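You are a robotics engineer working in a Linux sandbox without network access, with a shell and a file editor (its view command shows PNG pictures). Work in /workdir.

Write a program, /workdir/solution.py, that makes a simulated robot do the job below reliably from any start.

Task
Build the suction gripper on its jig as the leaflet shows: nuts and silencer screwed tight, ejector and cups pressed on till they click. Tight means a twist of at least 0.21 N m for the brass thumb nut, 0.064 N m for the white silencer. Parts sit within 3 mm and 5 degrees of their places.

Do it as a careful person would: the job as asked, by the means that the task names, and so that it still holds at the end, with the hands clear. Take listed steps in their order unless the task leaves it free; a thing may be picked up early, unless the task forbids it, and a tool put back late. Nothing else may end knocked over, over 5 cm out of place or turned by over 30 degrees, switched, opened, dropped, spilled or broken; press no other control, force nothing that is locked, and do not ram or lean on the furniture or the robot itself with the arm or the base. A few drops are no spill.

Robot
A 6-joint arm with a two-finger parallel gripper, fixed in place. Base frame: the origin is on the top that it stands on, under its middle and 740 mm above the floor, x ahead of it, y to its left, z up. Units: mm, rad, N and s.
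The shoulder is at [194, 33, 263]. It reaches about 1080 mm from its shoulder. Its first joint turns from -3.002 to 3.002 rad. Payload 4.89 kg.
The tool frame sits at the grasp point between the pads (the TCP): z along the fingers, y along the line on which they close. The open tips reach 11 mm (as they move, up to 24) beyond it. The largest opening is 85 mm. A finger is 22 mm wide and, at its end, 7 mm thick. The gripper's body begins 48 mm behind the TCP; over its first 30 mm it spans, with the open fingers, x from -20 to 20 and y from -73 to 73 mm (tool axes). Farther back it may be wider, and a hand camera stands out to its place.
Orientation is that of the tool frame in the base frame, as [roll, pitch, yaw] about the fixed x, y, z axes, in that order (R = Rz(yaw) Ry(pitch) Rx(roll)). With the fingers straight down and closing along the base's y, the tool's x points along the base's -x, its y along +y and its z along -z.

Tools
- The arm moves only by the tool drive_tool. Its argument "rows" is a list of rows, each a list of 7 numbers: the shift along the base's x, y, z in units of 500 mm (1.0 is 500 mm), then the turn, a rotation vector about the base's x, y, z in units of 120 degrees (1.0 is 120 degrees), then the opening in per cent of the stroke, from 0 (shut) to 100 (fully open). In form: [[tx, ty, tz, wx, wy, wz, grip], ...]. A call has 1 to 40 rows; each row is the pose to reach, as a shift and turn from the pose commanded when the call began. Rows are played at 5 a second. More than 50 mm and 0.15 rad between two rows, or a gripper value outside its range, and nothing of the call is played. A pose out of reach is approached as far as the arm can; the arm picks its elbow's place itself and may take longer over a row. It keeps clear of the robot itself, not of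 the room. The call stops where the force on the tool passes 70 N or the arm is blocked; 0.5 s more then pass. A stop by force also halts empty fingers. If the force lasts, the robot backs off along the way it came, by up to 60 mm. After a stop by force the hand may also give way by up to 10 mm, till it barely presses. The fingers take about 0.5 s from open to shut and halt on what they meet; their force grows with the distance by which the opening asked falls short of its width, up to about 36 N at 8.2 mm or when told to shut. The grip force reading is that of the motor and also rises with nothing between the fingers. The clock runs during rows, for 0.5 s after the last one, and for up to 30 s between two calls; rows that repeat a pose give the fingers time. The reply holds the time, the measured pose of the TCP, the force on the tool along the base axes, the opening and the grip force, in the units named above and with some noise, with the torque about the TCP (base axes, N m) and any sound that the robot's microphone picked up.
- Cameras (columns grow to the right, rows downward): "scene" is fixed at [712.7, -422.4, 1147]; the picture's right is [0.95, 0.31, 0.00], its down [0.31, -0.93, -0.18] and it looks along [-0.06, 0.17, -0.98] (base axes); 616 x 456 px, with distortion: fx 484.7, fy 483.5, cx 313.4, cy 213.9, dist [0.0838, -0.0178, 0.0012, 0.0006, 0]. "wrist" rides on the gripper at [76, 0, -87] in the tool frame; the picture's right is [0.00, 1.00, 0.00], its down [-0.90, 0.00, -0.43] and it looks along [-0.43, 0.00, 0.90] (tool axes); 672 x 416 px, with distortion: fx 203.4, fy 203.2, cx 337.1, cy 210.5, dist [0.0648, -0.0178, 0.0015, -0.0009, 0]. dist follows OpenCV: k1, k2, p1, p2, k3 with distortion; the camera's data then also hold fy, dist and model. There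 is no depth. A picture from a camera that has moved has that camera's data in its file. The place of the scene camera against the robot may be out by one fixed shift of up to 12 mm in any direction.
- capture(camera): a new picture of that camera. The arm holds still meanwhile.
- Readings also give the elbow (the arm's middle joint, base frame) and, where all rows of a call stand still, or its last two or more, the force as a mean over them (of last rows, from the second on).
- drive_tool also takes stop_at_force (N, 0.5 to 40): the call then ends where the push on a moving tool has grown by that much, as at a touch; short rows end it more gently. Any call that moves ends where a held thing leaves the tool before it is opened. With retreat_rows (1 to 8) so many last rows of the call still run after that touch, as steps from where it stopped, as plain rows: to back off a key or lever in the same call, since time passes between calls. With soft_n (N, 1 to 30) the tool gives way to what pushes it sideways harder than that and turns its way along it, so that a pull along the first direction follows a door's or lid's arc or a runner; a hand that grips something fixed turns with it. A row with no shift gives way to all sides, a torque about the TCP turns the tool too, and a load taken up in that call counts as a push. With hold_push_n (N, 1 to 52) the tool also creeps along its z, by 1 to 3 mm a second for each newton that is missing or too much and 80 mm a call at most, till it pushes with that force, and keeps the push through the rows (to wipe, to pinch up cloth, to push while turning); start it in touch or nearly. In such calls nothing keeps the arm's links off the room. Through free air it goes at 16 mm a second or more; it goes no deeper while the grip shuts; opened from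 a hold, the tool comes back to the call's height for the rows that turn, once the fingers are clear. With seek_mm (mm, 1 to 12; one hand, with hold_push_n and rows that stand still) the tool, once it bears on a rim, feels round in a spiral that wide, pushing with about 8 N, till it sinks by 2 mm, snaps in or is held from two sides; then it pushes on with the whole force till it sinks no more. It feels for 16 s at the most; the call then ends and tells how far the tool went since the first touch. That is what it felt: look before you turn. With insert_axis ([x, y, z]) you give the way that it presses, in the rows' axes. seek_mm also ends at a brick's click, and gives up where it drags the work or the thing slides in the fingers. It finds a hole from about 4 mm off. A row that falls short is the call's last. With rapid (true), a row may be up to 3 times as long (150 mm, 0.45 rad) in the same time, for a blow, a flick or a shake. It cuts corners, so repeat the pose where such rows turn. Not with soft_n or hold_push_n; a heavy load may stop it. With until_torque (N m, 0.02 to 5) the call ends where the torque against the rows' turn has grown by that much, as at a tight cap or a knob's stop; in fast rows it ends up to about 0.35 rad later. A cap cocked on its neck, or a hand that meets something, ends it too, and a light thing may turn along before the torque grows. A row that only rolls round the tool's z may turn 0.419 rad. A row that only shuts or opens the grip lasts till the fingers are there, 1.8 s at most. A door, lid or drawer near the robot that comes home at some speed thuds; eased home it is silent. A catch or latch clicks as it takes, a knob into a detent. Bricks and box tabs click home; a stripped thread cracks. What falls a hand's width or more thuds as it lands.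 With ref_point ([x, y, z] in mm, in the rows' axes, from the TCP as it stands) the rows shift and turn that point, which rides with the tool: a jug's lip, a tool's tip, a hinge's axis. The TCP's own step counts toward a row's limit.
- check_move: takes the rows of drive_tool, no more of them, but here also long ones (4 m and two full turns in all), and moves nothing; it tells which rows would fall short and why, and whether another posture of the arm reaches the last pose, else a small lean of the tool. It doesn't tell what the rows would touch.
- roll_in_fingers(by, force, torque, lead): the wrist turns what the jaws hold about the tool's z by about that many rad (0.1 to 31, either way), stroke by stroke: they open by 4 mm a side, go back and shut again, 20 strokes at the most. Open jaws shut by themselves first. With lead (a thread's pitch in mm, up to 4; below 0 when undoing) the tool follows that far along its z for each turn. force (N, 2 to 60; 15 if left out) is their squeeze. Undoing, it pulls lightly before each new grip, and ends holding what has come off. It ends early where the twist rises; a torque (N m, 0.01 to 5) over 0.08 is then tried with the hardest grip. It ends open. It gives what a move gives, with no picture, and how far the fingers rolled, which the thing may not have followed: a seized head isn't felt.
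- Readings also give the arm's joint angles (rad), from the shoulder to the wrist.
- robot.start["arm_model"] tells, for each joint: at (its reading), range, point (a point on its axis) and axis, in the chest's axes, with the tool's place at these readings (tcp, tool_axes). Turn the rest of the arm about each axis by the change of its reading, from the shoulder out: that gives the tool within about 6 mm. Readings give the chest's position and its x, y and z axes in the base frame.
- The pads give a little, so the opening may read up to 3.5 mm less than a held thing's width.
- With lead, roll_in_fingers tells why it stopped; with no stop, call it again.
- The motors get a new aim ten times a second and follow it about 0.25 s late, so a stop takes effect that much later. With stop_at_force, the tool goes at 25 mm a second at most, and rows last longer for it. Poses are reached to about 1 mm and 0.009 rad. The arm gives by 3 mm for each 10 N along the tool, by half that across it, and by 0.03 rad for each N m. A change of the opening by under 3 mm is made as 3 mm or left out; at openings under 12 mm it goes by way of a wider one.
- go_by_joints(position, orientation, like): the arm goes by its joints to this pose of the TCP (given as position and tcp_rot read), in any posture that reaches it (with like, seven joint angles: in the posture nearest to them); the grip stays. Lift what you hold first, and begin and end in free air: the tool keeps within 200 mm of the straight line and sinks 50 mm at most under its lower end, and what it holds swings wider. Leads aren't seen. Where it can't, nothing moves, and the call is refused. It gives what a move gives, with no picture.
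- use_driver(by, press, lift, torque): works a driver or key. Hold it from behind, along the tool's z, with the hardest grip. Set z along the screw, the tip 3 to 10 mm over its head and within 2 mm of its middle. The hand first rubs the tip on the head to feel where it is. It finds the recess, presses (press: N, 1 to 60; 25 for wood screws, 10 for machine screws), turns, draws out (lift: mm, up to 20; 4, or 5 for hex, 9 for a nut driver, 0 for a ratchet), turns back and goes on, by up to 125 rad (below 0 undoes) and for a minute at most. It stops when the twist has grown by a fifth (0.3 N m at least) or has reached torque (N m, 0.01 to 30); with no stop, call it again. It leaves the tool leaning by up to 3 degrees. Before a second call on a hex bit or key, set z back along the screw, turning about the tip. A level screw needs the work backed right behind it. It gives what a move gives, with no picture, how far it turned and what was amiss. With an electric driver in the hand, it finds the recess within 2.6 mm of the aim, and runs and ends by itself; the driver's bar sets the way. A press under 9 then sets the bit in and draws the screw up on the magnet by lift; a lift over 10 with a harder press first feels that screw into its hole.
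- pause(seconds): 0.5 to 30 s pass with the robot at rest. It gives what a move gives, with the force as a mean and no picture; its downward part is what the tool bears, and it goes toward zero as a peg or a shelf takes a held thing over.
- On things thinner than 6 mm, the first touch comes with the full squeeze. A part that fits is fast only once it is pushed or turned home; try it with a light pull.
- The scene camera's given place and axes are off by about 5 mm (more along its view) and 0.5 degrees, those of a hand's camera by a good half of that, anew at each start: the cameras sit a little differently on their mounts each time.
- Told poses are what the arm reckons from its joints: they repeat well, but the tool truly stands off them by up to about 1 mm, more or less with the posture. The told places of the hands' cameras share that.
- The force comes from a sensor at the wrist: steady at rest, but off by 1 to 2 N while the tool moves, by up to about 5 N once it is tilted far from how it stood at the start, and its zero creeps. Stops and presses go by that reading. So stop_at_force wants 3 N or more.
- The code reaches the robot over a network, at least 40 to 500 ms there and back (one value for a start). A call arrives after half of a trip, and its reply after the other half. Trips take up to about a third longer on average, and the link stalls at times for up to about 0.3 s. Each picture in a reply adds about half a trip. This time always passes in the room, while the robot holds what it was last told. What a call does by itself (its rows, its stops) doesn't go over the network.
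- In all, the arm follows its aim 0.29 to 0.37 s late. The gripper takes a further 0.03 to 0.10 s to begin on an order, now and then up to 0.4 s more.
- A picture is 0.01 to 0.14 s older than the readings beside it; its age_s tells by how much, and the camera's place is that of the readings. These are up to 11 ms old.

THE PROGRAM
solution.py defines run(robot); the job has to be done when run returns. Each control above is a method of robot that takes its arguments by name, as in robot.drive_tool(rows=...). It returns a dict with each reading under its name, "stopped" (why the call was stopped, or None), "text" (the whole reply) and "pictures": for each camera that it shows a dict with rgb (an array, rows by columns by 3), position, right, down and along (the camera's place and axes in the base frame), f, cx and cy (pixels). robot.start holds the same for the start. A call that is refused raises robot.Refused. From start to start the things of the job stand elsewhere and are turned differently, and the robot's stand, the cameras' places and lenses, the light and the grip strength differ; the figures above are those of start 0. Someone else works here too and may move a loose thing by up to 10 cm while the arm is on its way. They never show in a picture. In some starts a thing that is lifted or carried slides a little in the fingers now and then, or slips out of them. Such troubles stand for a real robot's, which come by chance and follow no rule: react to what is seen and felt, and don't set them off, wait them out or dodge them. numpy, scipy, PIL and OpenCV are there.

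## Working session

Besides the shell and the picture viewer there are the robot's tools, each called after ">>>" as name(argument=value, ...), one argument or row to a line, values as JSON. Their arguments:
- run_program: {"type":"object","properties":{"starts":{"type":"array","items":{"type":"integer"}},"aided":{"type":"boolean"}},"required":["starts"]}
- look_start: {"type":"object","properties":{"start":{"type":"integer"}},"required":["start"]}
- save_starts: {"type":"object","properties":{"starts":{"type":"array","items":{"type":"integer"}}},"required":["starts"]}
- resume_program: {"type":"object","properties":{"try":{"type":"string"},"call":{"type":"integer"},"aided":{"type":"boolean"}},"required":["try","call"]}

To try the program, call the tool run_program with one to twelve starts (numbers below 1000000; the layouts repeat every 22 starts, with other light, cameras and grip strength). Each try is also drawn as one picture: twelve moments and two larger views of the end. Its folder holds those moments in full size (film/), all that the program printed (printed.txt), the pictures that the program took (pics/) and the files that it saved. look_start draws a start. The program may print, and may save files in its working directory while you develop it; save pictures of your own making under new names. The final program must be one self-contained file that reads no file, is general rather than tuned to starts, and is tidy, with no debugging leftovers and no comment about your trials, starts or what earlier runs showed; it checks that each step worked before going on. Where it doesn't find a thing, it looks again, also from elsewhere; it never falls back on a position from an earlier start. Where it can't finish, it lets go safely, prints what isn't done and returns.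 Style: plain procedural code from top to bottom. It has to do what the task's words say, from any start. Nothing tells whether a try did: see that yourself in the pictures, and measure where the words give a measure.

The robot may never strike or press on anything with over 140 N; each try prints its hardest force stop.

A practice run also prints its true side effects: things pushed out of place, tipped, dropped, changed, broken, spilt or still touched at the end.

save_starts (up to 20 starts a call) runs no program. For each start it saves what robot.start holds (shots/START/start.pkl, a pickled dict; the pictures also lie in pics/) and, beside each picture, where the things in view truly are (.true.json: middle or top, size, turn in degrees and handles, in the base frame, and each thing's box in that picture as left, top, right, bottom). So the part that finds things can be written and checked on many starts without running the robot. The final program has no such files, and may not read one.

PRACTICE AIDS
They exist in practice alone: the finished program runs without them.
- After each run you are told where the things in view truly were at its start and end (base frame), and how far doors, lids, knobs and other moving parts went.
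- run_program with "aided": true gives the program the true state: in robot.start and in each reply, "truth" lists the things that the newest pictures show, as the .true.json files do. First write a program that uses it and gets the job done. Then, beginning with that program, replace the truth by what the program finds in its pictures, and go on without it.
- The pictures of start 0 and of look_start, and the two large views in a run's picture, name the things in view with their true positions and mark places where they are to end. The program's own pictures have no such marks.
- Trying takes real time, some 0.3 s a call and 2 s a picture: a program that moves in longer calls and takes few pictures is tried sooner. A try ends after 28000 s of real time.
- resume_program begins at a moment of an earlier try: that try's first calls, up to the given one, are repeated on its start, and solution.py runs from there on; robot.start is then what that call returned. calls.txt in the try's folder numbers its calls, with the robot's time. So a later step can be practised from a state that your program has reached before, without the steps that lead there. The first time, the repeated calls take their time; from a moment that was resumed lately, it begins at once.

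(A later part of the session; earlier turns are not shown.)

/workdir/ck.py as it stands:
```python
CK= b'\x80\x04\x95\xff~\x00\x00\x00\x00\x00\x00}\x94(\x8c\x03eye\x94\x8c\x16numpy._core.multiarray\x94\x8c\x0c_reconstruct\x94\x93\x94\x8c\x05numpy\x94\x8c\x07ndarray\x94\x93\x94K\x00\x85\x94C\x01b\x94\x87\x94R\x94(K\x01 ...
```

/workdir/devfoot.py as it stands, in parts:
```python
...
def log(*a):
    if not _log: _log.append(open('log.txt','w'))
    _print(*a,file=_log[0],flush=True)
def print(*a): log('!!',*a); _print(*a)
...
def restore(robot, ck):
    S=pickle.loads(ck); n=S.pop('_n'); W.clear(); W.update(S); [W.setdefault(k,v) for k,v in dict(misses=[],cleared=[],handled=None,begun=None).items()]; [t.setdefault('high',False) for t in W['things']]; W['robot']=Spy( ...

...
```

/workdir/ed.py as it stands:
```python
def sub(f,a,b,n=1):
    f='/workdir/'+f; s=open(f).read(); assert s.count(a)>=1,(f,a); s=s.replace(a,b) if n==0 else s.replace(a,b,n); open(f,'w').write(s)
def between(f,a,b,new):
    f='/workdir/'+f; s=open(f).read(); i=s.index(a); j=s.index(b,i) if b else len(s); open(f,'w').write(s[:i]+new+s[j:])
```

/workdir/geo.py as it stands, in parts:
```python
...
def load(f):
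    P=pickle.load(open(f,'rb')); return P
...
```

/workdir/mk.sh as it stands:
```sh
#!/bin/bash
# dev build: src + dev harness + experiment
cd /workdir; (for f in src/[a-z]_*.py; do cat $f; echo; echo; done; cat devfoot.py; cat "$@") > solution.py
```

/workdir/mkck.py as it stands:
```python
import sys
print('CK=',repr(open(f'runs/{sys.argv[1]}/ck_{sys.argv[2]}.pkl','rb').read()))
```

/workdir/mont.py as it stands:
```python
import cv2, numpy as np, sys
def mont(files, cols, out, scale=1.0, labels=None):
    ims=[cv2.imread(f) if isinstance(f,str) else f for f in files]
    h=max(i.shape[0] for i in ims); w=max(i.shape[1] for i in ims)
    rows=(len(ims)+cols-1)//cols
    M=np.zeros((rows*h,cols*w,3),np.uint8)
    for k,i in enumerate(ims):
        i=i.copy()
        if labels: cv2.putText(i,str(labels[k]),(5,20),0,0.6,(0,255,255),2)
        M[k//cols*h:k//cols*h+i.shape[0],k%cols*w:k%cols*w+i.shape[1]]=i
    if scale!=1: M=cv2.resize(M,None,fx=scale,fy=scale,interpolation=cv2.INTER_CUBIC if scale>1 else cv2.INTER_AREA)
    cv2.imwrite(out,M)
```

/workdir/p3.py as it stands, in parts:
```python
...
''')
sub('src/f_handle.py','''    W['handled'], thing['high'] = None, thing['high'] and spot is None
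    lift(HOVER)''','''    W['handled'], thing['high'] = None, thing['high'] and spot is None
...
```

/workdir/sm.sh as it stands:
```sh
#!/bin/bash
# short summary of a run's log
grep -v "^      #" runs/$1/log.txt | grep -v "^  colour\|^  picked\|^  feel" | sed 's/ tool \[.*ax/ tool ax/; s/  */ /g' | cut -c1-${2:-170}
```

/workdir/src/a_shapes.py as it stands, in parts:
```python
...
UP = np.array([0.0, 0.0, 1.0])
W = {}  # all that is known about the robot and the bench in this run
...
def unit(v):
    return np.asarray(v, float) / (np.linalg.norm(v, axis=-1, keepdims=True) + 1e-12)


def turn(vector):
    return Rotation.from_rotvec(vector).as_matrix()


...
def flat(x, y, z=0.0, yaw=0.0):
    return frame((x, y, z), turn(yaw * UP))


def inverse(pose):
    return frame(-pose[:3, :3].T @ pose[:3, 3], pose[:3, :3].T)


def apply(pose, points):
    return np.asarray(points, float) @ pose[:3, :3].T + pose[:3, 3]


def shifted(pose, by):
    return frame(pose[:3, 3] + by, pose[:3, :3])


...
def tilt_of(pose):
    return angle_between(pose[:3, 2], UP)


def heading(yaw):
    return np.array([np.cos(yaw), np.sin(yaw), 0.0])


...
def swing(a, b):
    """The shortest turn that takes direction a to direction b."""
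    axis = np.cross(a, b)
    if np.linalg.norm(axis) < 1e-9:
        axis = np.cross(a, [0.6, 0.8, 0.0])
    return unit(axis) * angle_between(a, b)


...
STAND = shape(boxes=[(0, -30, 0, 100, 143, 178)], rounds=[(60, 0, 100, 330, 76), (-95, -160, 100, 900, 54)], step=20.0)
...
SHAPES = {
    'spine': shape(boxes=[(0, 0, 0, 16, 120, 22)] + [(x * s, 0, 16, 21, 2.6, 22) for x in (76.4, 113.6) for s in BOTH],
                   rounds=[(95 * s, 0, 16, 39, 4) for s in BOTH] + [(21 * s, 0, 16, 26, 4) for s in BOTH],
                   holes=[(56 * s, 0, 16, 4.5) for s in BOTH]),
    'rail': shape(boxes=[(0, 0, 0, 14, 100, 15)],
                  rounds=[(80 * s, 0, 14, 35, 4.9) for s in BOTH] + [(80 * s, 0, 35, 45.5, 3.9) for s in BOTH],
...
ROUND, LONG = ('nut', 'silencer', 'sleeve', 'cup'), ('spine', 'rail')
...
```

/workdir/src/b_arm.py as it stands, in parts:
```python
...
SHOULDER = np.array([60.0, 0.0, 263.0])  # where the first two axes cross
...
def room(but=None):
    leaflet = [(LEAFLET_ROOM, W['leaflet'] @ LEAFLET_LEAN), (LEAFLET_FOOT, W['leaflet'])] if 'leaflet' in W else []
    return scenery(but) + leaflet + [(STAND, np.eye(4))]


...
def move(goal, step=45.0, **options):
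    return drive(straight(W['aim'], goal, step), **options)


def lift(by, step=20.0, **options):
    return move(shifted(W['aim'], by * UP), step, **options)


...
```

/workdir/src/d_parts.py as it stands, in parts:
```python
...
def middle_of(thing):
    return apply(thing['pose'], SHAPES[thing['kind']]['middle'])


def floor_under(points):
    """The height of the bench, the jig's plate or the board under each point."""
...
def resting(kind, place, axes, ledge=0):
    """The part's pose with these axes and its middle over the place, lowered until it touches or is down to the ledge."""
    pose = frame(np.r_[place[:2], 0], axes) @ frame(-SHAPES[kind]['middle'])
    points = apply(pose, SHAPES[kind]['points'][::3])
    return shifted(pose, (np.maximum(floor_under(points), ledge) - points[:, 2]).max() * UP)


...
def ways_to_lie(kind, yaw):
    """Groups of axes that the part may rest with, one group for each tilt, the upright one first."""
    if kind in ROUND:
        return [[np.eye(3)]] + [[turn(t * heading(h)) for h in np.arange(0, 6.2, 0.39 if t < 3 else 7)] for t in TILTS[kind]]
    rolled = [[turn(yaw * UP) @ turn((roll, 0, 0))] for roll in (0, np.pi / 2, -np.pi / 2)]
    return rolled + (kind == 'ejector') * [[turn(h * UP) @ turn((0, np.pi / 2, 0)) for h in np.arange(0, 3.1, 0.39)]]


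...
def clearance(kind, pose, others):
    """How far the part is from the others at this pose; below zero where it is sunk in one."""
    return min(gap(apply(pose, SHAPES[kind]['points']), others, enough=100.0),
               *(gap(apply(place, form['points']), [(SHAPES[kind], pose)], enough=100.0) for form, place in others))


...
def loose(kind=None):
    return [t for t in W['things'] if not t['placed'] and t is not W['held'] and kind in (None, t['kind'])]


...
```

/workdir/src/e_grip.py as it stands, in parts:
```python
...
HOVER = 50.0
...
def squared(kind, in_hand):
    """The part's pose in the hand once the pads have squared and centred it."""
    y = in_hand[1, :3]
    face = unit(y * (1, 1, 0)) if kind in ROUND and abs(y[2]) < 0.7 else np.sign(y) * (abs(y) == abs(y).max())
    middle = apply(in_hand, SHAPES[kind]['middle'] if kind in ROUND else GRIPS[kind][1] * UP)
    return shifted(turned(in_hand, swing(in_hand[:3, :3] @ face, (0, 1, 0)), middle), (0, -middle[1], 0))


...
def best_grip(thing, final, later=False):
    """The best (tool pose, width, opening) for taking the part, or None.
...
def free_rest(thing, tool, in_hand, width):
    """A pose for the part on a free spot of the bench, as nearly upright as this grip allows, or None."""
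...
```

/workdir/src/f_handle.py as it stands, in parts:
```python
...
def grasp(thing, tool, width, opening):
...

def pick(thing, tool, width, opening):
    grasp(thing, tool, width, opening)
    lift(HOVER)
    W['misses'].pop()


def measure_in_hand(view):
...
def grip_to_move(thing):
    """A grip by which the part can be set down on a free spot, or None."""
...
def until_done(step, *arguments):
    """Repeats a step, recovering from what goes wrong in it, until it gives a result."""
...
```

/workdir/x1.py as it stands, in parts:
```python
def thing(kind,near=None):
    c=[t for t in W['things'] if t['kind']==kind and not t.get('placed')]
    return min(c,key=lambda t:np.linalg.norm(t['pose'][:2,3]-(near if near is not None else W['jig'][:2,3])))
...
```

View /workdir/v/a.png

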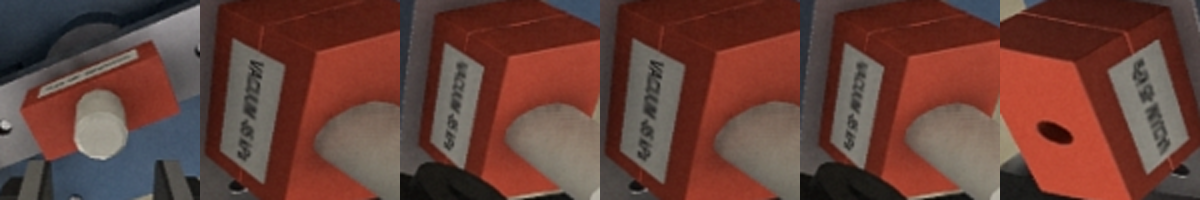

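```bash
cd /workdir && python3 mkck.py 036_start122 516 > ck.py && cat > x13.py <<'EOF'
def run(robot):
    try:
        restore(robot,CK); W['aim']=W['tool']; W['grip']=W['opening']
        spine=[t for t in W['things'] if t['placed'] and t['kind']=='spine'][0]
        until_done(mount,'ejector',spine,flat(0,0,16))
    except BaseException: log(traceback.format_exc())
EOF
./mk.sh ck.py x13.py
```

```text
(no output)
```

>>> resume_program(
  try="036_start122",
  call=516,
  aided=true,
)

```text
start 122: the program ran to its end; ended at 1200 s after 76 calls; force stops 0; side effects: none; picture: runs/038_start122/film.png
truly, at the start (base frame, mm): gripper spine middle [208.0, -485.0, 20.0], turned -10.0 degrees; black cup rail middle [271.0, -317.0, 23.0], turned 0.0 degrees; yellow buffer sleeve middle [877.0, -344.0, 19.0], turned -43.0 degrees; yellow buffer sleeve middle [639.0, -515.0, 11.0], turned -54.0 degrees; black cup rail middle [201.0, -241.0, 23.0], turned 0.0 degrees; yellow buffer sleeve middle [843.0, -173.0, 11.0], turned 47.0 degrees; yellow buffer sleeve middle [493.0, -459.0, 11.0], turned 175.0 degrees; brass thumb nut middle [404.0, -251.0, 18.0], turned -123.0 degrees; blue suction cup middle [644.0, -407.0, 25.0], turned 93.0 degrees; blue suction cup middle [858.0, -415.0, 25.0], turned -110.0 degrees; brass thumb nut middle [390.0, -465.0, 8.0], turned -55.0 degrees; blue suction cup middle [581.0, -453.0, 17.0], turned -98.0 degrees; blue suction cup middle [649.0, -210.0, 17.0], turned -85.0 degrees; red vacuum ejector middle [38.0, -238.0, 13.0], turned -38.0 degrees; white silencer middle [501.0, -518.0, 11.0], turned -32.0 degrees
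truly, at the end (base frame, mm): gripper spine middle [450.0, -310.0, 60.0], turned 0.0 degrees; black cup rail middle [355.0, -309.0, 79.0], turned 179.0 degrees; yellow buffer sleeve middle [877.0, -344.0, 19.0], turned -43.0 degrees; yellow buffer sleeve middle [639.0, -515.0, 11.0], turned -54.0 degrees; black cup rail middle [545.0, -310.0, 79.0], turned 0.0 degrees; yellow buffer sleeve middle [843.0, -173.0, 11.0], turned 47.0 degrees; yellow buffer sleeve middle [493.0, -459.0, 11.0], turned 175.0 degrees; brass thumb nut middle [545.0, -310.0, 78.0], turned -162.0 degrees; blue suction cup middle [644.0, -407.0, 25.0], turned 93.0 degrees; blue suction cup middle [858.0, -415.0, 25.0], turned -110.0 degrees; brass thumb nut middle [355.0, -309.0, 78.0], turned -80.0 degrees; blue suction cup middle [581.0, -453.0, 17.0], turned -98.0 degrees; red vacuum ejector middle [450.0, -310.0, 69.0], turned 0.0 degrees; white silencer middle [450.0, -490.0, 17.0], turned -3.0 degrees; leaflet middle [604.0, -41.0, 133.0], turned -7.0 degrees; parts board middle [760.0, -341.0, 10.0], turned 1.0 degrees
```

```bash
cd /workdir && cut -c1-200 runs/038_start122/log.txt | head -60; python3 mkck.py 036_start126 627 > ck.py && ./mk.sh ck.py x13.py
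```

```text
== mount ejector call 516 t0 real 1
      #520 drive 9  t1092.8 p[68.4, -268.7, 85.3] F[0.0, -2.0, 0.9] w85.3/0.1
      #521 drive 1  t1093.9 p[68.5, -268.8, 85.3] F[-0.2, -2.0, 1.0] w85.3/0.1
      #522 capture
      #526 drive 22  t1101.1 p[113.0, -237.4, 141.1] F[-0.7, -2.0, -0.4] w85.3/0.1
      #527 drive 1  t1102.2 p[113.0, -237.4, 141.0] F[-0.8, -2.2, -0.3] w85.3/0.1
      #528 capture
  scan: ejector[  38 -238   13] T0 0.87=0.84*0.83 err[-0.3  0.4 -0. ] T0
      #529 check 12 would fall short: row 11, 12 (row 11: the arm would meet the robot's body; short by 39.0 mm and 0.0 rad; no clear posture reaches the last pose from h
      #530 drive 3  t1109.7 p[113.0, -237.4, 141.0] F[-0.9, -1.7, -0.3] w41.6/0.0
  pick ejector[  38 -238   13] T0 0.87=0.84*0.83 err[-0.3  0.4 -0. ] T0 tool [  62.  -256.5   26.3] y142.2 ax[-0.57  0.44 -0.7 ] open 42
      #534 drive 22  t1117.2 p[61.7, -256.3, 75.9] F[-0.3, -2.3, 0.8] w41.6/0.1
      #535 drive 1  t1118.3 p[61.7, -256.3, 76.0] F[-0.1, -2.3, 0.7] w41.6/0.0
      #536 capture
  colour ejector 0.87 [  37.5 -237.6   -0.1] y142.1 ax[-0. -0.  1.] err[-0.5  0.4 -0.1] T0
      #537 drive 1  t1120.3 p[61.3, -256.2, 46.2] F[-0.7, -2.1, 1.2] w41.6/0.0
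      #538 drive 1  t1121.4 p[62.1, -256.9, 46.3] F[-0.6, -2.3, 1.3] w41.6/0.1
      #539 drive 4 [6] t1123.2 p[62.0, -256.7, 26.2] F[-0.6, -2.2, 1.2] w41.6/0.0
      #540 drive 3  t1124.9 p[62.0, -256.7, 26.2] F[-0.3, -2.5, 1.3] w30.0/42.1
  picked w30.0 in_hand [ 2.6  0.  40.6] y0.0 ax[ 0.72 -0.   -0.69]
      #541 drive 3  t1126.4 p[62.7, -257.1, 74.9] F[1.9, -5.1, -10.5] w30.0/41.5
      #544 drive 5  t1129.9 p[144.5, -358.6, 76.1] F[-0.3, -1.6, -0.2] w30.0/41.9
      #545 drive 1  t1131.0 p[144.5, -358.7, 76.0] F[-0.5, -2.1, -0.2] w30.0/42.6
      #546 capture
  in_hand moved [-2.5  0.2  1.2] [ 0.  -5.3  0. ] err[-0.1  0.7 -1.2] T5
      #547 drive 1  t1132.8 p[146.1, -359.3, 56.3] F[-0.7, -1.7, -0.1] w30.0/41.9
      #548 drive 1  t1134.0 p[146.1, -359.3, 56.5] F[-0.6, -1.7, -0.3] w30.0/41.5
      #549 drive 1  t1135.1 p[145.3, -360.5, 56.1] F[-0.5, -1.4, 0.2] w30.0/41.6
      #550 drive 1  t1136.2 p[145.8, -359.5, 55.6] F[-0.7, -1.9, 0.4] w30.0/42.1
      #551 drive 5 [5] t1138.2 p[145.8, -359.9, 32.9] F[0.1, -1.8, 0.7] w30.0/42.2
      #552 drive 10 [3.5] t1140.7 p[146.0, -360.4, 25.5] F[0.0, -2.6, 1.5] w30.0/41.7 stopped in row 8: FORCE
  let go ejector [ 120.2 -340.    -0.3] y142.1 ax[ 0.   -0.01  1.  ] tool ax [-0.62  0.48 -0.62]
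      #553 drive 3  t1142.4 p[146.0, -360.4, 25.4] F[-0.3, -2.4, 1.2] w40.5/0.0
      #554 drive 4  t1144.1 p[146.1, -359.6, 75.4] F[-0.7, -2.6, 0.3] w40.5/0.0
      #558 drive 8  t1148.3 p[130.0, -356.9, 94.6] F[-0.3, -1.3, 0.1] w85.3/0.1
      #559 drive 1  t1149.5 p[130.0, -357.0, 94.6] F[-0.3, -1.2, 0.0] w85.3/0.0
      #560 capture
      #564 drive 20  t1156.4 p[133.9, -364.0, 91.9] F[-0.6, -1.8, -0.1] w85.3/0.1
      #565 drive 6  t1158.6 p[134.7, -365.3, 91.7] F[-0.1, -1.8, 0.0] w85.3/0.1
      #566 drive 1  t1159.8 p[134.7, -365.2, 91.8] F[-0.5, -1.7, 0.0] w85.3/0.1
      #567 capture
  scan: ejector[ 121 -340   13] T0 0.84=0.90*0.71 err[-0.3  0.7 -0.2] T0
  pick ejector[ 121 -340   13] T0 0.84=0.90*0.71 err[-0.3  0.7 -0.2] T0 tool [ 120.7 -340.3   30.4] y-37.8 ax[-0. -0. -1.] open 42
      #570 drive 6  t1168.2 p[120.7, -340.1, 79.9] F[-0.2, -1.7, 0.1] w42.1/0.1
      #571 drive 1  t1169.3 p[120.6, -340.1, 79.9] F[-0.5, -1.9, 0.2] w42.1/0.1
      #572 capture
  colour ejector 0.90 [ 120.6 -340.6   -0.4] y142.3 ax[0. 0. 1.] err[-0.4  0.4 -0.4] T0
      #573 drive 1  t1171.2 p[120.4, -339.7, 50.3] F[-0.2, -1.3, 0.1] w42.1/0.0
      #574 drive 1  t1172.3 p[121.0, -340.4, 50.4] F[-1.0, -0.8, 0.2] w42.1/0.0
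      #575 drive 4 [6] t1174.1 p[120.7, -340.9, 30.1] F[-0.9, -1.0, 0.5] w42.1/0.2
      #576 drive 3  t1175.8 p[120.7, -340.8, 29.9] F[-0.7, -2.9, 1.1] w30.0/41.6
  picked w30.0 in_hand [-0.3 -0.  30.3] y180.0 ax[ 0.  0. -1.]
      #577 drive 3  t1177.4 p[120.6, -340.0, 80.0] F[-1.0, -1.6, -1.0] w30.0/42.2
      #582 drive 12  t1182.5 p[450.0, -309.1, 125.7] F[-0.6, -1.2, -0.4] w30.0/41.6
      #583 drive 1  t1183.6 p[449.6, -308.7, 125.5] F[-0.1, -1.4, -0.4] w30.0/42.0
      #584 capture
  in_hand moved [ 0.1  0.  -0. ] [-0.  -0.1  0. ] err[-0.6  0.3 -0.8] T0
  feel ejector [ 449.8 -309.6   86.3] y-0.1 ax[ 0.  0. -1.]
      #585 drive 1 [6] t1186.2 p[449.8, -314.7, 103.6] F[-0.5, -1.3, -0.1] w30.0/41.8
      #586 drive 8 [3.5] t1188.6 p[449.9, -314.8, 96.8] F[-0.7, -1.3, 0.6] w30.0/41.7 stopped in row 7: FORCE
```

>>> resume_program(
  try="036_start126",
  call=1177,
  aided=true,
)

```text
start 126: the program ran to its end; ended at 1890 s after 133 calls; force stops 0; side effects: none; picture: runs/039_start126/film.png
truly, at the start (base frame, mm): gripper spine middle [204.0, -496.0, 20.0], turned 5.0 degrees; black cup rail middle [253.0, -301.0, 23.0], turned -175.0 degrees; yellow buffer sleeve middle [306.0, -342.0, 10.0], turned -100.0 degrees; yellow buffer sleeve middle [480.0, -273.0, 21.0], turned 159.0 degrees; black cup rail middle [179.0, -237.0, 23.0], turned 5.0 degrees; yellow buffer sleeve middle [568.0, -487.0, 11.0], turned -86.0 degrees; yellow buffer sleeve middle [944.0, -266.0, 11.0], turned -50.0 degrees; brass thumb nut middle [701.0, -174.0, 8.0], turned -86.0 degrees; blue suction cup middle [454.0, -386.0, 27.0], turned -76.0 degrees; blue suction cup middle [452.0, -179.0, 17.0], turned 113.0 degrees; brass thumb nut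 middle [773.0, -331.0, 16.0], turned 80.0 degrees; blue suction cup middle [618.0, -172.0, 17.0], turned 92.0 degrees; blue suction cup middle [1002.0, -377.0, 17.0], turned 106.0 degrees; red vacuum ejector middle [96.0, -280.0, 13.0], turned 4.0 degrees; white silencer middle [772.0, -255.0, 19.0], turned -133.0 degrees; parts board middle [755.0, -350.0, 10.0], turned 0.0 degrees
truly, at the end (base frame, mm): gripper spine middle [450.0, -310.0, 60.0], turned 0.0 degrees; black cup rail middle [355.0, -309.0, 79.0], turned 179.0 degrees; yellow buffer sleeve middle [330.0, -100.0, 11.0], turned -133.0 degrees; yellow buffer sleeve middle [480.0, -70.0, 11.0], turned -171.0 degrees; black cup rail middle [545.0, -310.0, 79.0], turned 0.0 degrees; yellow buffer sleeve middle [568.0, -487.0, 11.0], turned -86.0 degrees; yellow buffer sleeve middle [944.0, -266.0, 11.0], turned -50.0 degrees; brass thumb nut middle [545.0, -311.0, 78.0], turned -128.0 degrees; blue suction cup middle [450.0, -489.0, 17.0], turned -76.0 degrees; blue suction cup middle [452.0, -179.0, 17.0], turned 113.0 degrees; brass thumb nut middle [355.0, -309.0, 78.0], turned 15.0 degrees; blue suction cup middle [618.0, -172.0, 17.0], turned 92.0 degrees; blue suction cup middle [959.0, -191.0, 17.0], turned 105.0 degrees; red vacuum ejector middle [450.0, -310.0, 69.0], turned 0.0 degrees; white silencer middle [391.0, -11.0, 17.0], turned 11.0 degrees; parts board middle [755.0, -350.0, 10.0], turned 0.0 degrees
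```

```bash
cd /workdir && ./sm.sh 039_start126 220
```

```text
== mount ejector call 627 t0 real 954
 scan: ejector[ 177 -263 12] T180 0.80=0.88*0.66 err[ 0.1 -0.4 -0.8] T180
 scan: ejector[ 177 -263 13] T180 0.81=0.89*0.69 err[-0. -0.2 -0.2] T180
 scan: ejector[ 177 -263 12] T180 0.79=0.89*0.65 err[ 0.1 -0.3 -0.5] T180
 pick ejector[ 177 -263 12] T180 0.79=0.89*0.65 err[ 0.1 -0.3 -0.5] T180 tool ax[-0.05 0.72 -0.7 ] open 80
 in_hand moved [-4. 0.1 5.2] [-0. -5.3 0.1] err[ 0.2 -0.6 0.5] T88
 let go ejector [ 216.2 -479. 16.4] y-25.6 ax[-0.43 -0.9 -0. ] tool ax [-0.27 -0.56 -0.78]
 scan: ejector[ 211 -490 14] T90 0.56=0.63*0.83 err[ 0.6 -0.1 -0.5] T90
 pick ejector[ 211 -490 14] T90 0.56=0.63*0.83 err[ 0.6 -0.1 -0.5] T90 tool ax[ 0.36 0.76 -0.54] open 80
 in_hand moved [-0.3 0.1 0. ] [ 0. -0. -0.] err[-0.1 -0.9 -0. ] T0
 let go ejector [ 209.9 -490.5 -0. ] y154.8 ax[-0. 0. 1.] tool ax [-0.23 -0.49 -0.84]
 scan: ejector[ 210 -490 12] T0 0.91=0.89*0.83 err[ 0. -0.1 -0.5] T0
 pick ejector[ 210 -490 12] T0 0.91=0.89*0.83 err[ 0. -0.1 -0.5] T0 tool ax[ 0. 0. -1.] open 42
 in_hand moved [ 0.1 -0.1 -0. ] [-0. -0.1 -0.1] err[ 0.5 -0.2 -0.5] T0
 in after 3 calls at [ 0. -0.2 0.6]
 let go ejector [ 449.8 -310.3 55.4] y179.7 ax[0. 0. 1.] tool ax [-0.01 -0. -1. ]
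```

```bash
cd /workdir && cat > e_tmp.py <<'EOF'
from ed import *
sub('src/f_handle.py','''def pick(thing, tool, width, opening):
    grasp(thing, tool, width, opening)
    lift(HOVER)
''','''def pick(thing, tool, width, opening):
    """Takes the part and lifts it: straight up, or slantwise from under the edge of the robot's stand."""
    grasp(thing, tool, width, opening)
    sheltered = clearance(thing['kind'], thing['pose'], [(STAND, np.eye(4))]) < 6
    move(shifted(W['aim'], HOVER * UP + 20 * sheltered * unit((middle_of(thing) - SHOULDER) * (1, 1, 0))), 20)
''')
EOF
python3 e_tmp.py; python3 mkck.py 036_start128 444 > ck.py && cat > x13.py <<'EOF'
def run(robot):
    try:
        restore(robot,CK); W['aim']=W['tool']; W['grip']=W['opening']
        spine=[t for t in W['things'] if t['placed'] and t['kind']=='spine'][0]
        until_done(mount,'rail',spine,flat(95,0,16,np.pi/2))
    except BaseException: log(traceback.format_exc())
EOF
./mk.sh ck.py x13.py; cat xs.py
```

```text
# dev only: lets go of parts on purpose to try the recovery
_S={}
def _slip(tag):
    log('  SABOTAGE',tag,W['held']['kind'],pp(W['tool']@W['in_hand'])); h=W['held']; W['held']=None
    set_grip(W['width']+8); lift(28); W['held']=h; W['grip']=0; drive([W['aim']]*3)
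_feel=feel_in
def feel_in(kind,seat):
    if not _S:
        r=np.random.default_rng(int(np.asarray(W['robot'].start['pictures']['scene']['rgb'],int).sum()))
        _S.update({k:r.choice(list('ABCDDE--')) for k in COUNTS}); _S['r']=r; log('  plan',{k:str(v) for k,v in _S.items() if k!='r'})
    m=_S.get(kind,'-'); _S[kind]='-'; r=_S['r']; rim=FITS[kind][0]
    if m=='A': move(shifted(seat,(rim+15)*UP)); _slip(m)
    if m=='B': move(shifted(seat,np.r_[r.normal(0,3,2),rim+3])); _slip(m)
    if m=='D': move(shifted(seat,np.r_[r.normal(0,.7,2),rim+2.5])); _slip(m)
    if m=='E': lift(15); move(shifted(W['aim'],np.r_[(W['jig'][:2,3]-W['aim'][:2,3])*r.uniform(0,.5)+r.normal(0,20,2),0])); _slip(m)
    _feel(kind,seat)
    if m=='C': _slip(m)
```

>>> resume_program(
  try="036_start128",
  call=444,
  aided=true,
)

```text
start 128: the program ran to its end; ended at 692 s after 67 calls; force stops 0; side effects: none; picture: runs/040_start128/film.png
truly, at the start (base frame, mm): gripper spine middle [253.0, -233.0, 20.0], turned 9.0 degrees; black cup rail middle [375.0, -53.0, 23.0], turned -6.0 degrees; yellow buffer sleeve middle [899.0, -272.0, 11.0], turned 132.0 degrees; yellow buffer sleeve middle [688.0, -7.0, 11.0], turned 21.0 degrees; black cup rail middle [579.0, -237.0, 23.0], turned 92.0 degrees; yellow buffer sleeve middle [961.0, -268.0, 11.0], turned -98.0 degrees; yellow buffer sleeve middle [772.0, -265.0, 11.0], turned -2.0 degrees; brass thumb nut middle [812.0, 107.0, 8.0], turned -154.0 degrees; blue suction cup middle [900.0, -108.0, 25.0], turned 34.0 degrees; blue suction cup middle [749.0, 82.0, 17.0], turned 167.0 degrees; brass thumb nut middle [720.0, -269.0, 8.0], turned -155.0 degrees; blue suction cup middle [695.0, -153.0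, 17.0], turned 45.0 degrees; blue suction cup middle [858.0, -275.0, 17.0], turned -167.0 degrees; red vacuum ejector middle [307.0, -116.0, 13.0], turned -91.0 degrees; white silencer middle [979.0, -190.0, 19.0], turned -15.0 degrees
truly, at the end (base frame, mm): gripper spine middle [550.0, -60.0, 60.0], turned 0.0 degrees; black cup rail middle [645.0, -59.0, 79.0], turned 0.0 degrees; yellow buffer sleeve middle [899.0, -272.0, 11.0], turned 132.0 degrees; yellow buffer sleeve middle [760.0, 150.0, 11.0], turned 21.0 degrees; black cup rail middle [455.0, -61.0, 79.0], turned -180.0 degrees; yellow buffer sleeve middle [941.0, -240.0, 11.0], turned -98.0 degrees; yellow buffer sleeve middle [772.0, -265.0, 11.0], turned -2.0 degrees; brass thumb nut middle [812.0, 107.0, 8.0], turned -154.0 degrees; blue suction cup middle [900.0, -108.0, 25.0], turned 34.0 degrees; blue suction cup middle [749.0, 82.0, 17.0], turned 167.0 degrees; brass thumb nut middle [720.0, -269.0, 8.0], turned -155.0 degrees; blue suction cup middle [430.0, -241.0, 17.0], turned -56.0 degrees; blue suction cup middle [819.0, -270.0, 17.0], turned 178.0 degrees; red vacuum ejector middle [307.0, -116.0, 13.0], turned -91.0 degrees; white silencer middle [370.0, 28.0, 17.0], turned -99.0 degrees; parts board middle [855.0, -100.0, 10.0], turned 0.0 degrees
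```

```bash
cd /workdir && ./sm.sh 040_start128 220; grep -A9 -m1 "  pick rail" runs/040_start128/log.txt | cut -c1-170
```

```text
== mount rail call 444 t0 real 260
 scan: rail[922 34 22] T1 0.59=0.85*0.63 err[ 0.1 -0.3 -0.9] T0
 pick rail[922 34 22] T1 0.59=0.85*0.63 err[ 0.1 -0.3 -0.9] T0 tool ax[-0. 0.01 -1. ] open 42
 in_hand moved [-0. -0.1 -0. ] [ 0. 0.1 -0. ] err[ 0.6 0.2 -1. ] T1
 let go rail [911. 60.3 -0.5] y5.2 ax[-0. 0. 1.] tool ax [-0.01 -0. -1. ]
 scan: rail[911 60 23] T0 0.78=0.88*0.65 err[-0.1 0.5 -0.4] T0
 pick rail[911 60 23] T0 0.78=0.88*0.65 err[-0.1 0.5 -0.4] T0 tool ax[-0. 0. -1.] open 42
 in_hand moved [-0.2 0.4 -0. ] [-0.1 -0. 0.2] err[-0.1 -0.4 -0.8] T0
 in after 3 calls at [ 0.2 -0.1 0. ]
 let go rail [645.8 -59.8 56. ] y-89.6 ax[-0. 0. 1.] tool ax [-0. 0. -1.]
  pick rail[922  34  22] T1 0.59=0.85*0.63 err[ 0.1 -0.3 -0.9] T0 tool [922.2  33.6  33.9] y-174.9 ax[-0.    0.01 -1.  ] open 42
      #460 drive 3  t634.1 p[922.5, 33.6, 83.5] F[0.1, 0.1, -1.4] w42.2/0.0
      #461 drive 1  t635.0 p[922.5, 33.6, 83.7] F[0.0, 0.3, -1.5] w42.2/0.1
      #462 capture
  colour rail 0.87 [922.1  33.7  -0.5] y5.1 ax[-0.   -0.01  1.  ] err[ 0.  -0.4 -0.8] T0
      #463 drive 1  t636.1 p[922.1, 33.7, 54.2] F[0.0, -0.2, -1.1] w42.2/0.1
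      #464 drive 4 [6] t637.6 p[922.3, 34.0, 34.1] F[-0.2, 0.5, -1.3] w42.2/0.1
      #465 drive 3  t639.3 p[922.3, 34.1, 34.3] F[-0.9, 0.5, 1.5] w30.1/36.0
  picked w30.1 in_hand [ 0.1 -0.  34.8] y180.0 ax[ 0.01  0.   -1.  ]
      #466 drive 3  t640.6 p[922.3, 34.0, 83.5] F[0.3, 0.7, -3.6] w30.1/36.0
```

```bash
cd /workdir && grep -c "has left the fingers" runs/03[56]_*/log.txt | tr '\n' ' ' | sed 's/runs\///g; s/\/log.txt//g'; cat > fuzz.py <<'EOF'
from dv import *
import re, copy
G=globals(); import dv
class R:
    Refused=ZeroDivisionError
    def check_move(s,rows): return {'text':''}
seed=int(sys.argv[1]); N=int(sys.argv[2]); only=sys.argv[3:] 
cks={}
for run in sorted(glob.glob('runs/03[56]_*')):
    for m in re.finditer(r'== mount (\w+) call (\d+)',open(run+'/log.txt').read()): cks.setdefault(m[1],[]).append(f'{run}/ck_{m[2]}.pkl')
def setup(i):
    rng=np.random.default_rng(i); kind=rng.choice(only or ['spine','rail','rail','nut','nut','ejector','silencer','sleeve','sleeve','cup','cup','cup']); f=rng.choice(cks[kind])
    S=pickle.load(open(f,'rb')); W.clear(); W.update(S); W['robot']=R(); W['misses']=[]
    W['things']=[t for t in W['things'] if t['placed'] or t['score']>.3]
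    if not loose(kind): return None
    th=loose(kind)[rng.integers(len(loose(kind)))]; others=room(th); a=middle_of(th)
    for _ in range(300):
        u=rng.choice([0,rng.uniform(),1]); p=a+(W['jig'][:3,3]-a)*u+np.r_[rng.normal(0,35+55*(u==1),2),0]
        groups=ways_to_lie(kind,rng.uniform(0,6.3)); 
        if kind=='nut': groups=[groups[j] for j in (0,2,5)]
        if kind=='sleeve': groups=[groups[j] for j in (0,2)]
        if kind=='cup': groups=[groups[j] for j in (0,2,3,6)]
        g=groups[rng.integers(len(groups))]; axes=turn(rng.uniform(0,6.3)*UP)@g[0]
        def ok(p):
            pose=resting(kind,p,axes); fl=floor_under(apply(pose,SHAPES[kind]['points'][::3]))
            return fl.max()==floor_under(p[None])[0] and clearance(kind,shifted(pose,.6*UP),others)>0.3 and np.hypot(p[0]-60,p[1])<1040 and -235<apply(inverse(W['jig']),p)[1]
        if not ok(p): continue
        if rng.uniform()<.5:
            d=heading(rng.uniform(0,6.3))*2
            for _ in range(25):
                if ok(p+d): p=p+d
        th['pose']=resting(kind,p,axes); return th,f
def say(t): return f"{t['kind']} {apply(inverse(W['jig']),middle_of(t)).round().astype(int)} r{np.hypot(*(middle_of(t)[:2]-(60,0))):.0f} T{np.degrees(tilt_of(t['pose'])):.0f}"
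def trial(th):
    steps=[]
    for n in range(9):
        if best_grip(th,True): return True,steps
        t=th; grip=grip_to_move(th)
        if grip is None:
            apart=[(clearance(th['kind'],th['pose'],[(SHAPES[o['kind']],o['pose'])]),o) for o in loose() if o is not th]
            t=next((o for s,o in sorted(apart,key=lambda p:p[0]) if s<60 and grip_to_move(o)),None); grip=t and grip_to_move(t)
        if not grip:
            steps.append('noroom')
            if steps.count('noroom')>1: return False,steps
            continue
        ih=squared(t['kind'],inverse(grip[0])@t['pose']); rest=free_rest(t,grip[0],ih,grip[1]); tl=tilt_of(rest); k=t['kind']
        if k in LONG and tl<.9: rest=resting(k,apply(rest,SHAPES[k]['middle']),turn(swing(rest[:3,2],UP))@rest[:3,:3])
        t['pose']=rest; steps.append(('' if t is th else k)+f'T{np.degrees(tl):.0f}')
    return False,steps
if __name__=='__main__':
  for i in range(seed,seed+N):
    s=setup(i)
    if not s: continue
    t0=time.time(); d=say(s[0]); ok,steps=trial(s[0]); print('ok  ' if ok else 'FAIL',i,s[1][5:],d,steps,f'{time.time()-t0:.0f}s',flush=True)
EOF
OMP_NUM_THREADS=1 timeout 200 python3 fuzz.py 0 14
```

```text
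035_start110:0 035_start111:0 035_start112:1 035_start113:1 035_start114:2 035_start115:0 035_start116:1 035_start117:1 035_start119:0 035_start120:1 035_start121:0 036_start122:0 036_start123:1 036_start125:0 036_start126:2 036_start127:0 036_start128:1 036_start129:0 036_start130:0 036_start131:0 ok   0 035_start121/ck_810.pkl cup [ 290 -192   17] r917 T0 [] 1s
ok   1 035_start120/ck_469.pkl ejector [-441   13   13] r111 T0 ['T0'] 3s
ok   2 035_start114/ck_1278.pkl cup [342 171  20] r843 T90 ['T90', 'T0'] 16s
ok   3 035_start111/ck_796.pkl cup [329 116  20] r806 T90 ['T0'] 2s
ok   4 036_start131/ck_553.pkl sleeve [ 23 -62  20] r564 T90 ['T90', 'T0'] 24s
ok   5 036_start127/ck_612.pkl sleeve [ 46 102  20] r539 T90 ['T90', 'T0'] 17s
ok   6 035_start121/ck_452.pkl ejector [ 15 100  25] r524 T90 ['T90', 'T0'] 8s
FAIL 7 035_start121/ck_775.pkl cup [-80 -40  26] r540 T180 ['noroom', 'noroom'] 22s
ok   8 035_start115/ck_663.pkl sleeve [ -83 -201   10] r486 T90 ['T0'] 2s
ok   9 036_start129/ck_654.pkl ejector [-350   20   15] r296 T90 ['T0'] 3s
ok   10 036_start131/ck_724.pkl cup [-41 -68  30] r500 T90 ['T90', 'T0'] 20s
ok   11 035_start112/ck_499.pkl rail [-250   49   15] r343 T90 ['T47'] 1s
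ok   12 035_start114/ck_1098.pkl sleeve [ 65 146  10] r578 T90 ['T90', 'T0'] 19s
ok   13 036_start129/ck_930.pkl cup [-230  262   16] r276 T180 ['T90', 'T0'] 22s
```

```bash
cd /workdir && (OMP_NUM_THREADS=1 nohup nice python3 fuzz.py 14 300 > fz_a.txt 2>&1 &) ; ./mk.sh /dev/null
```

```text
(no output)
```

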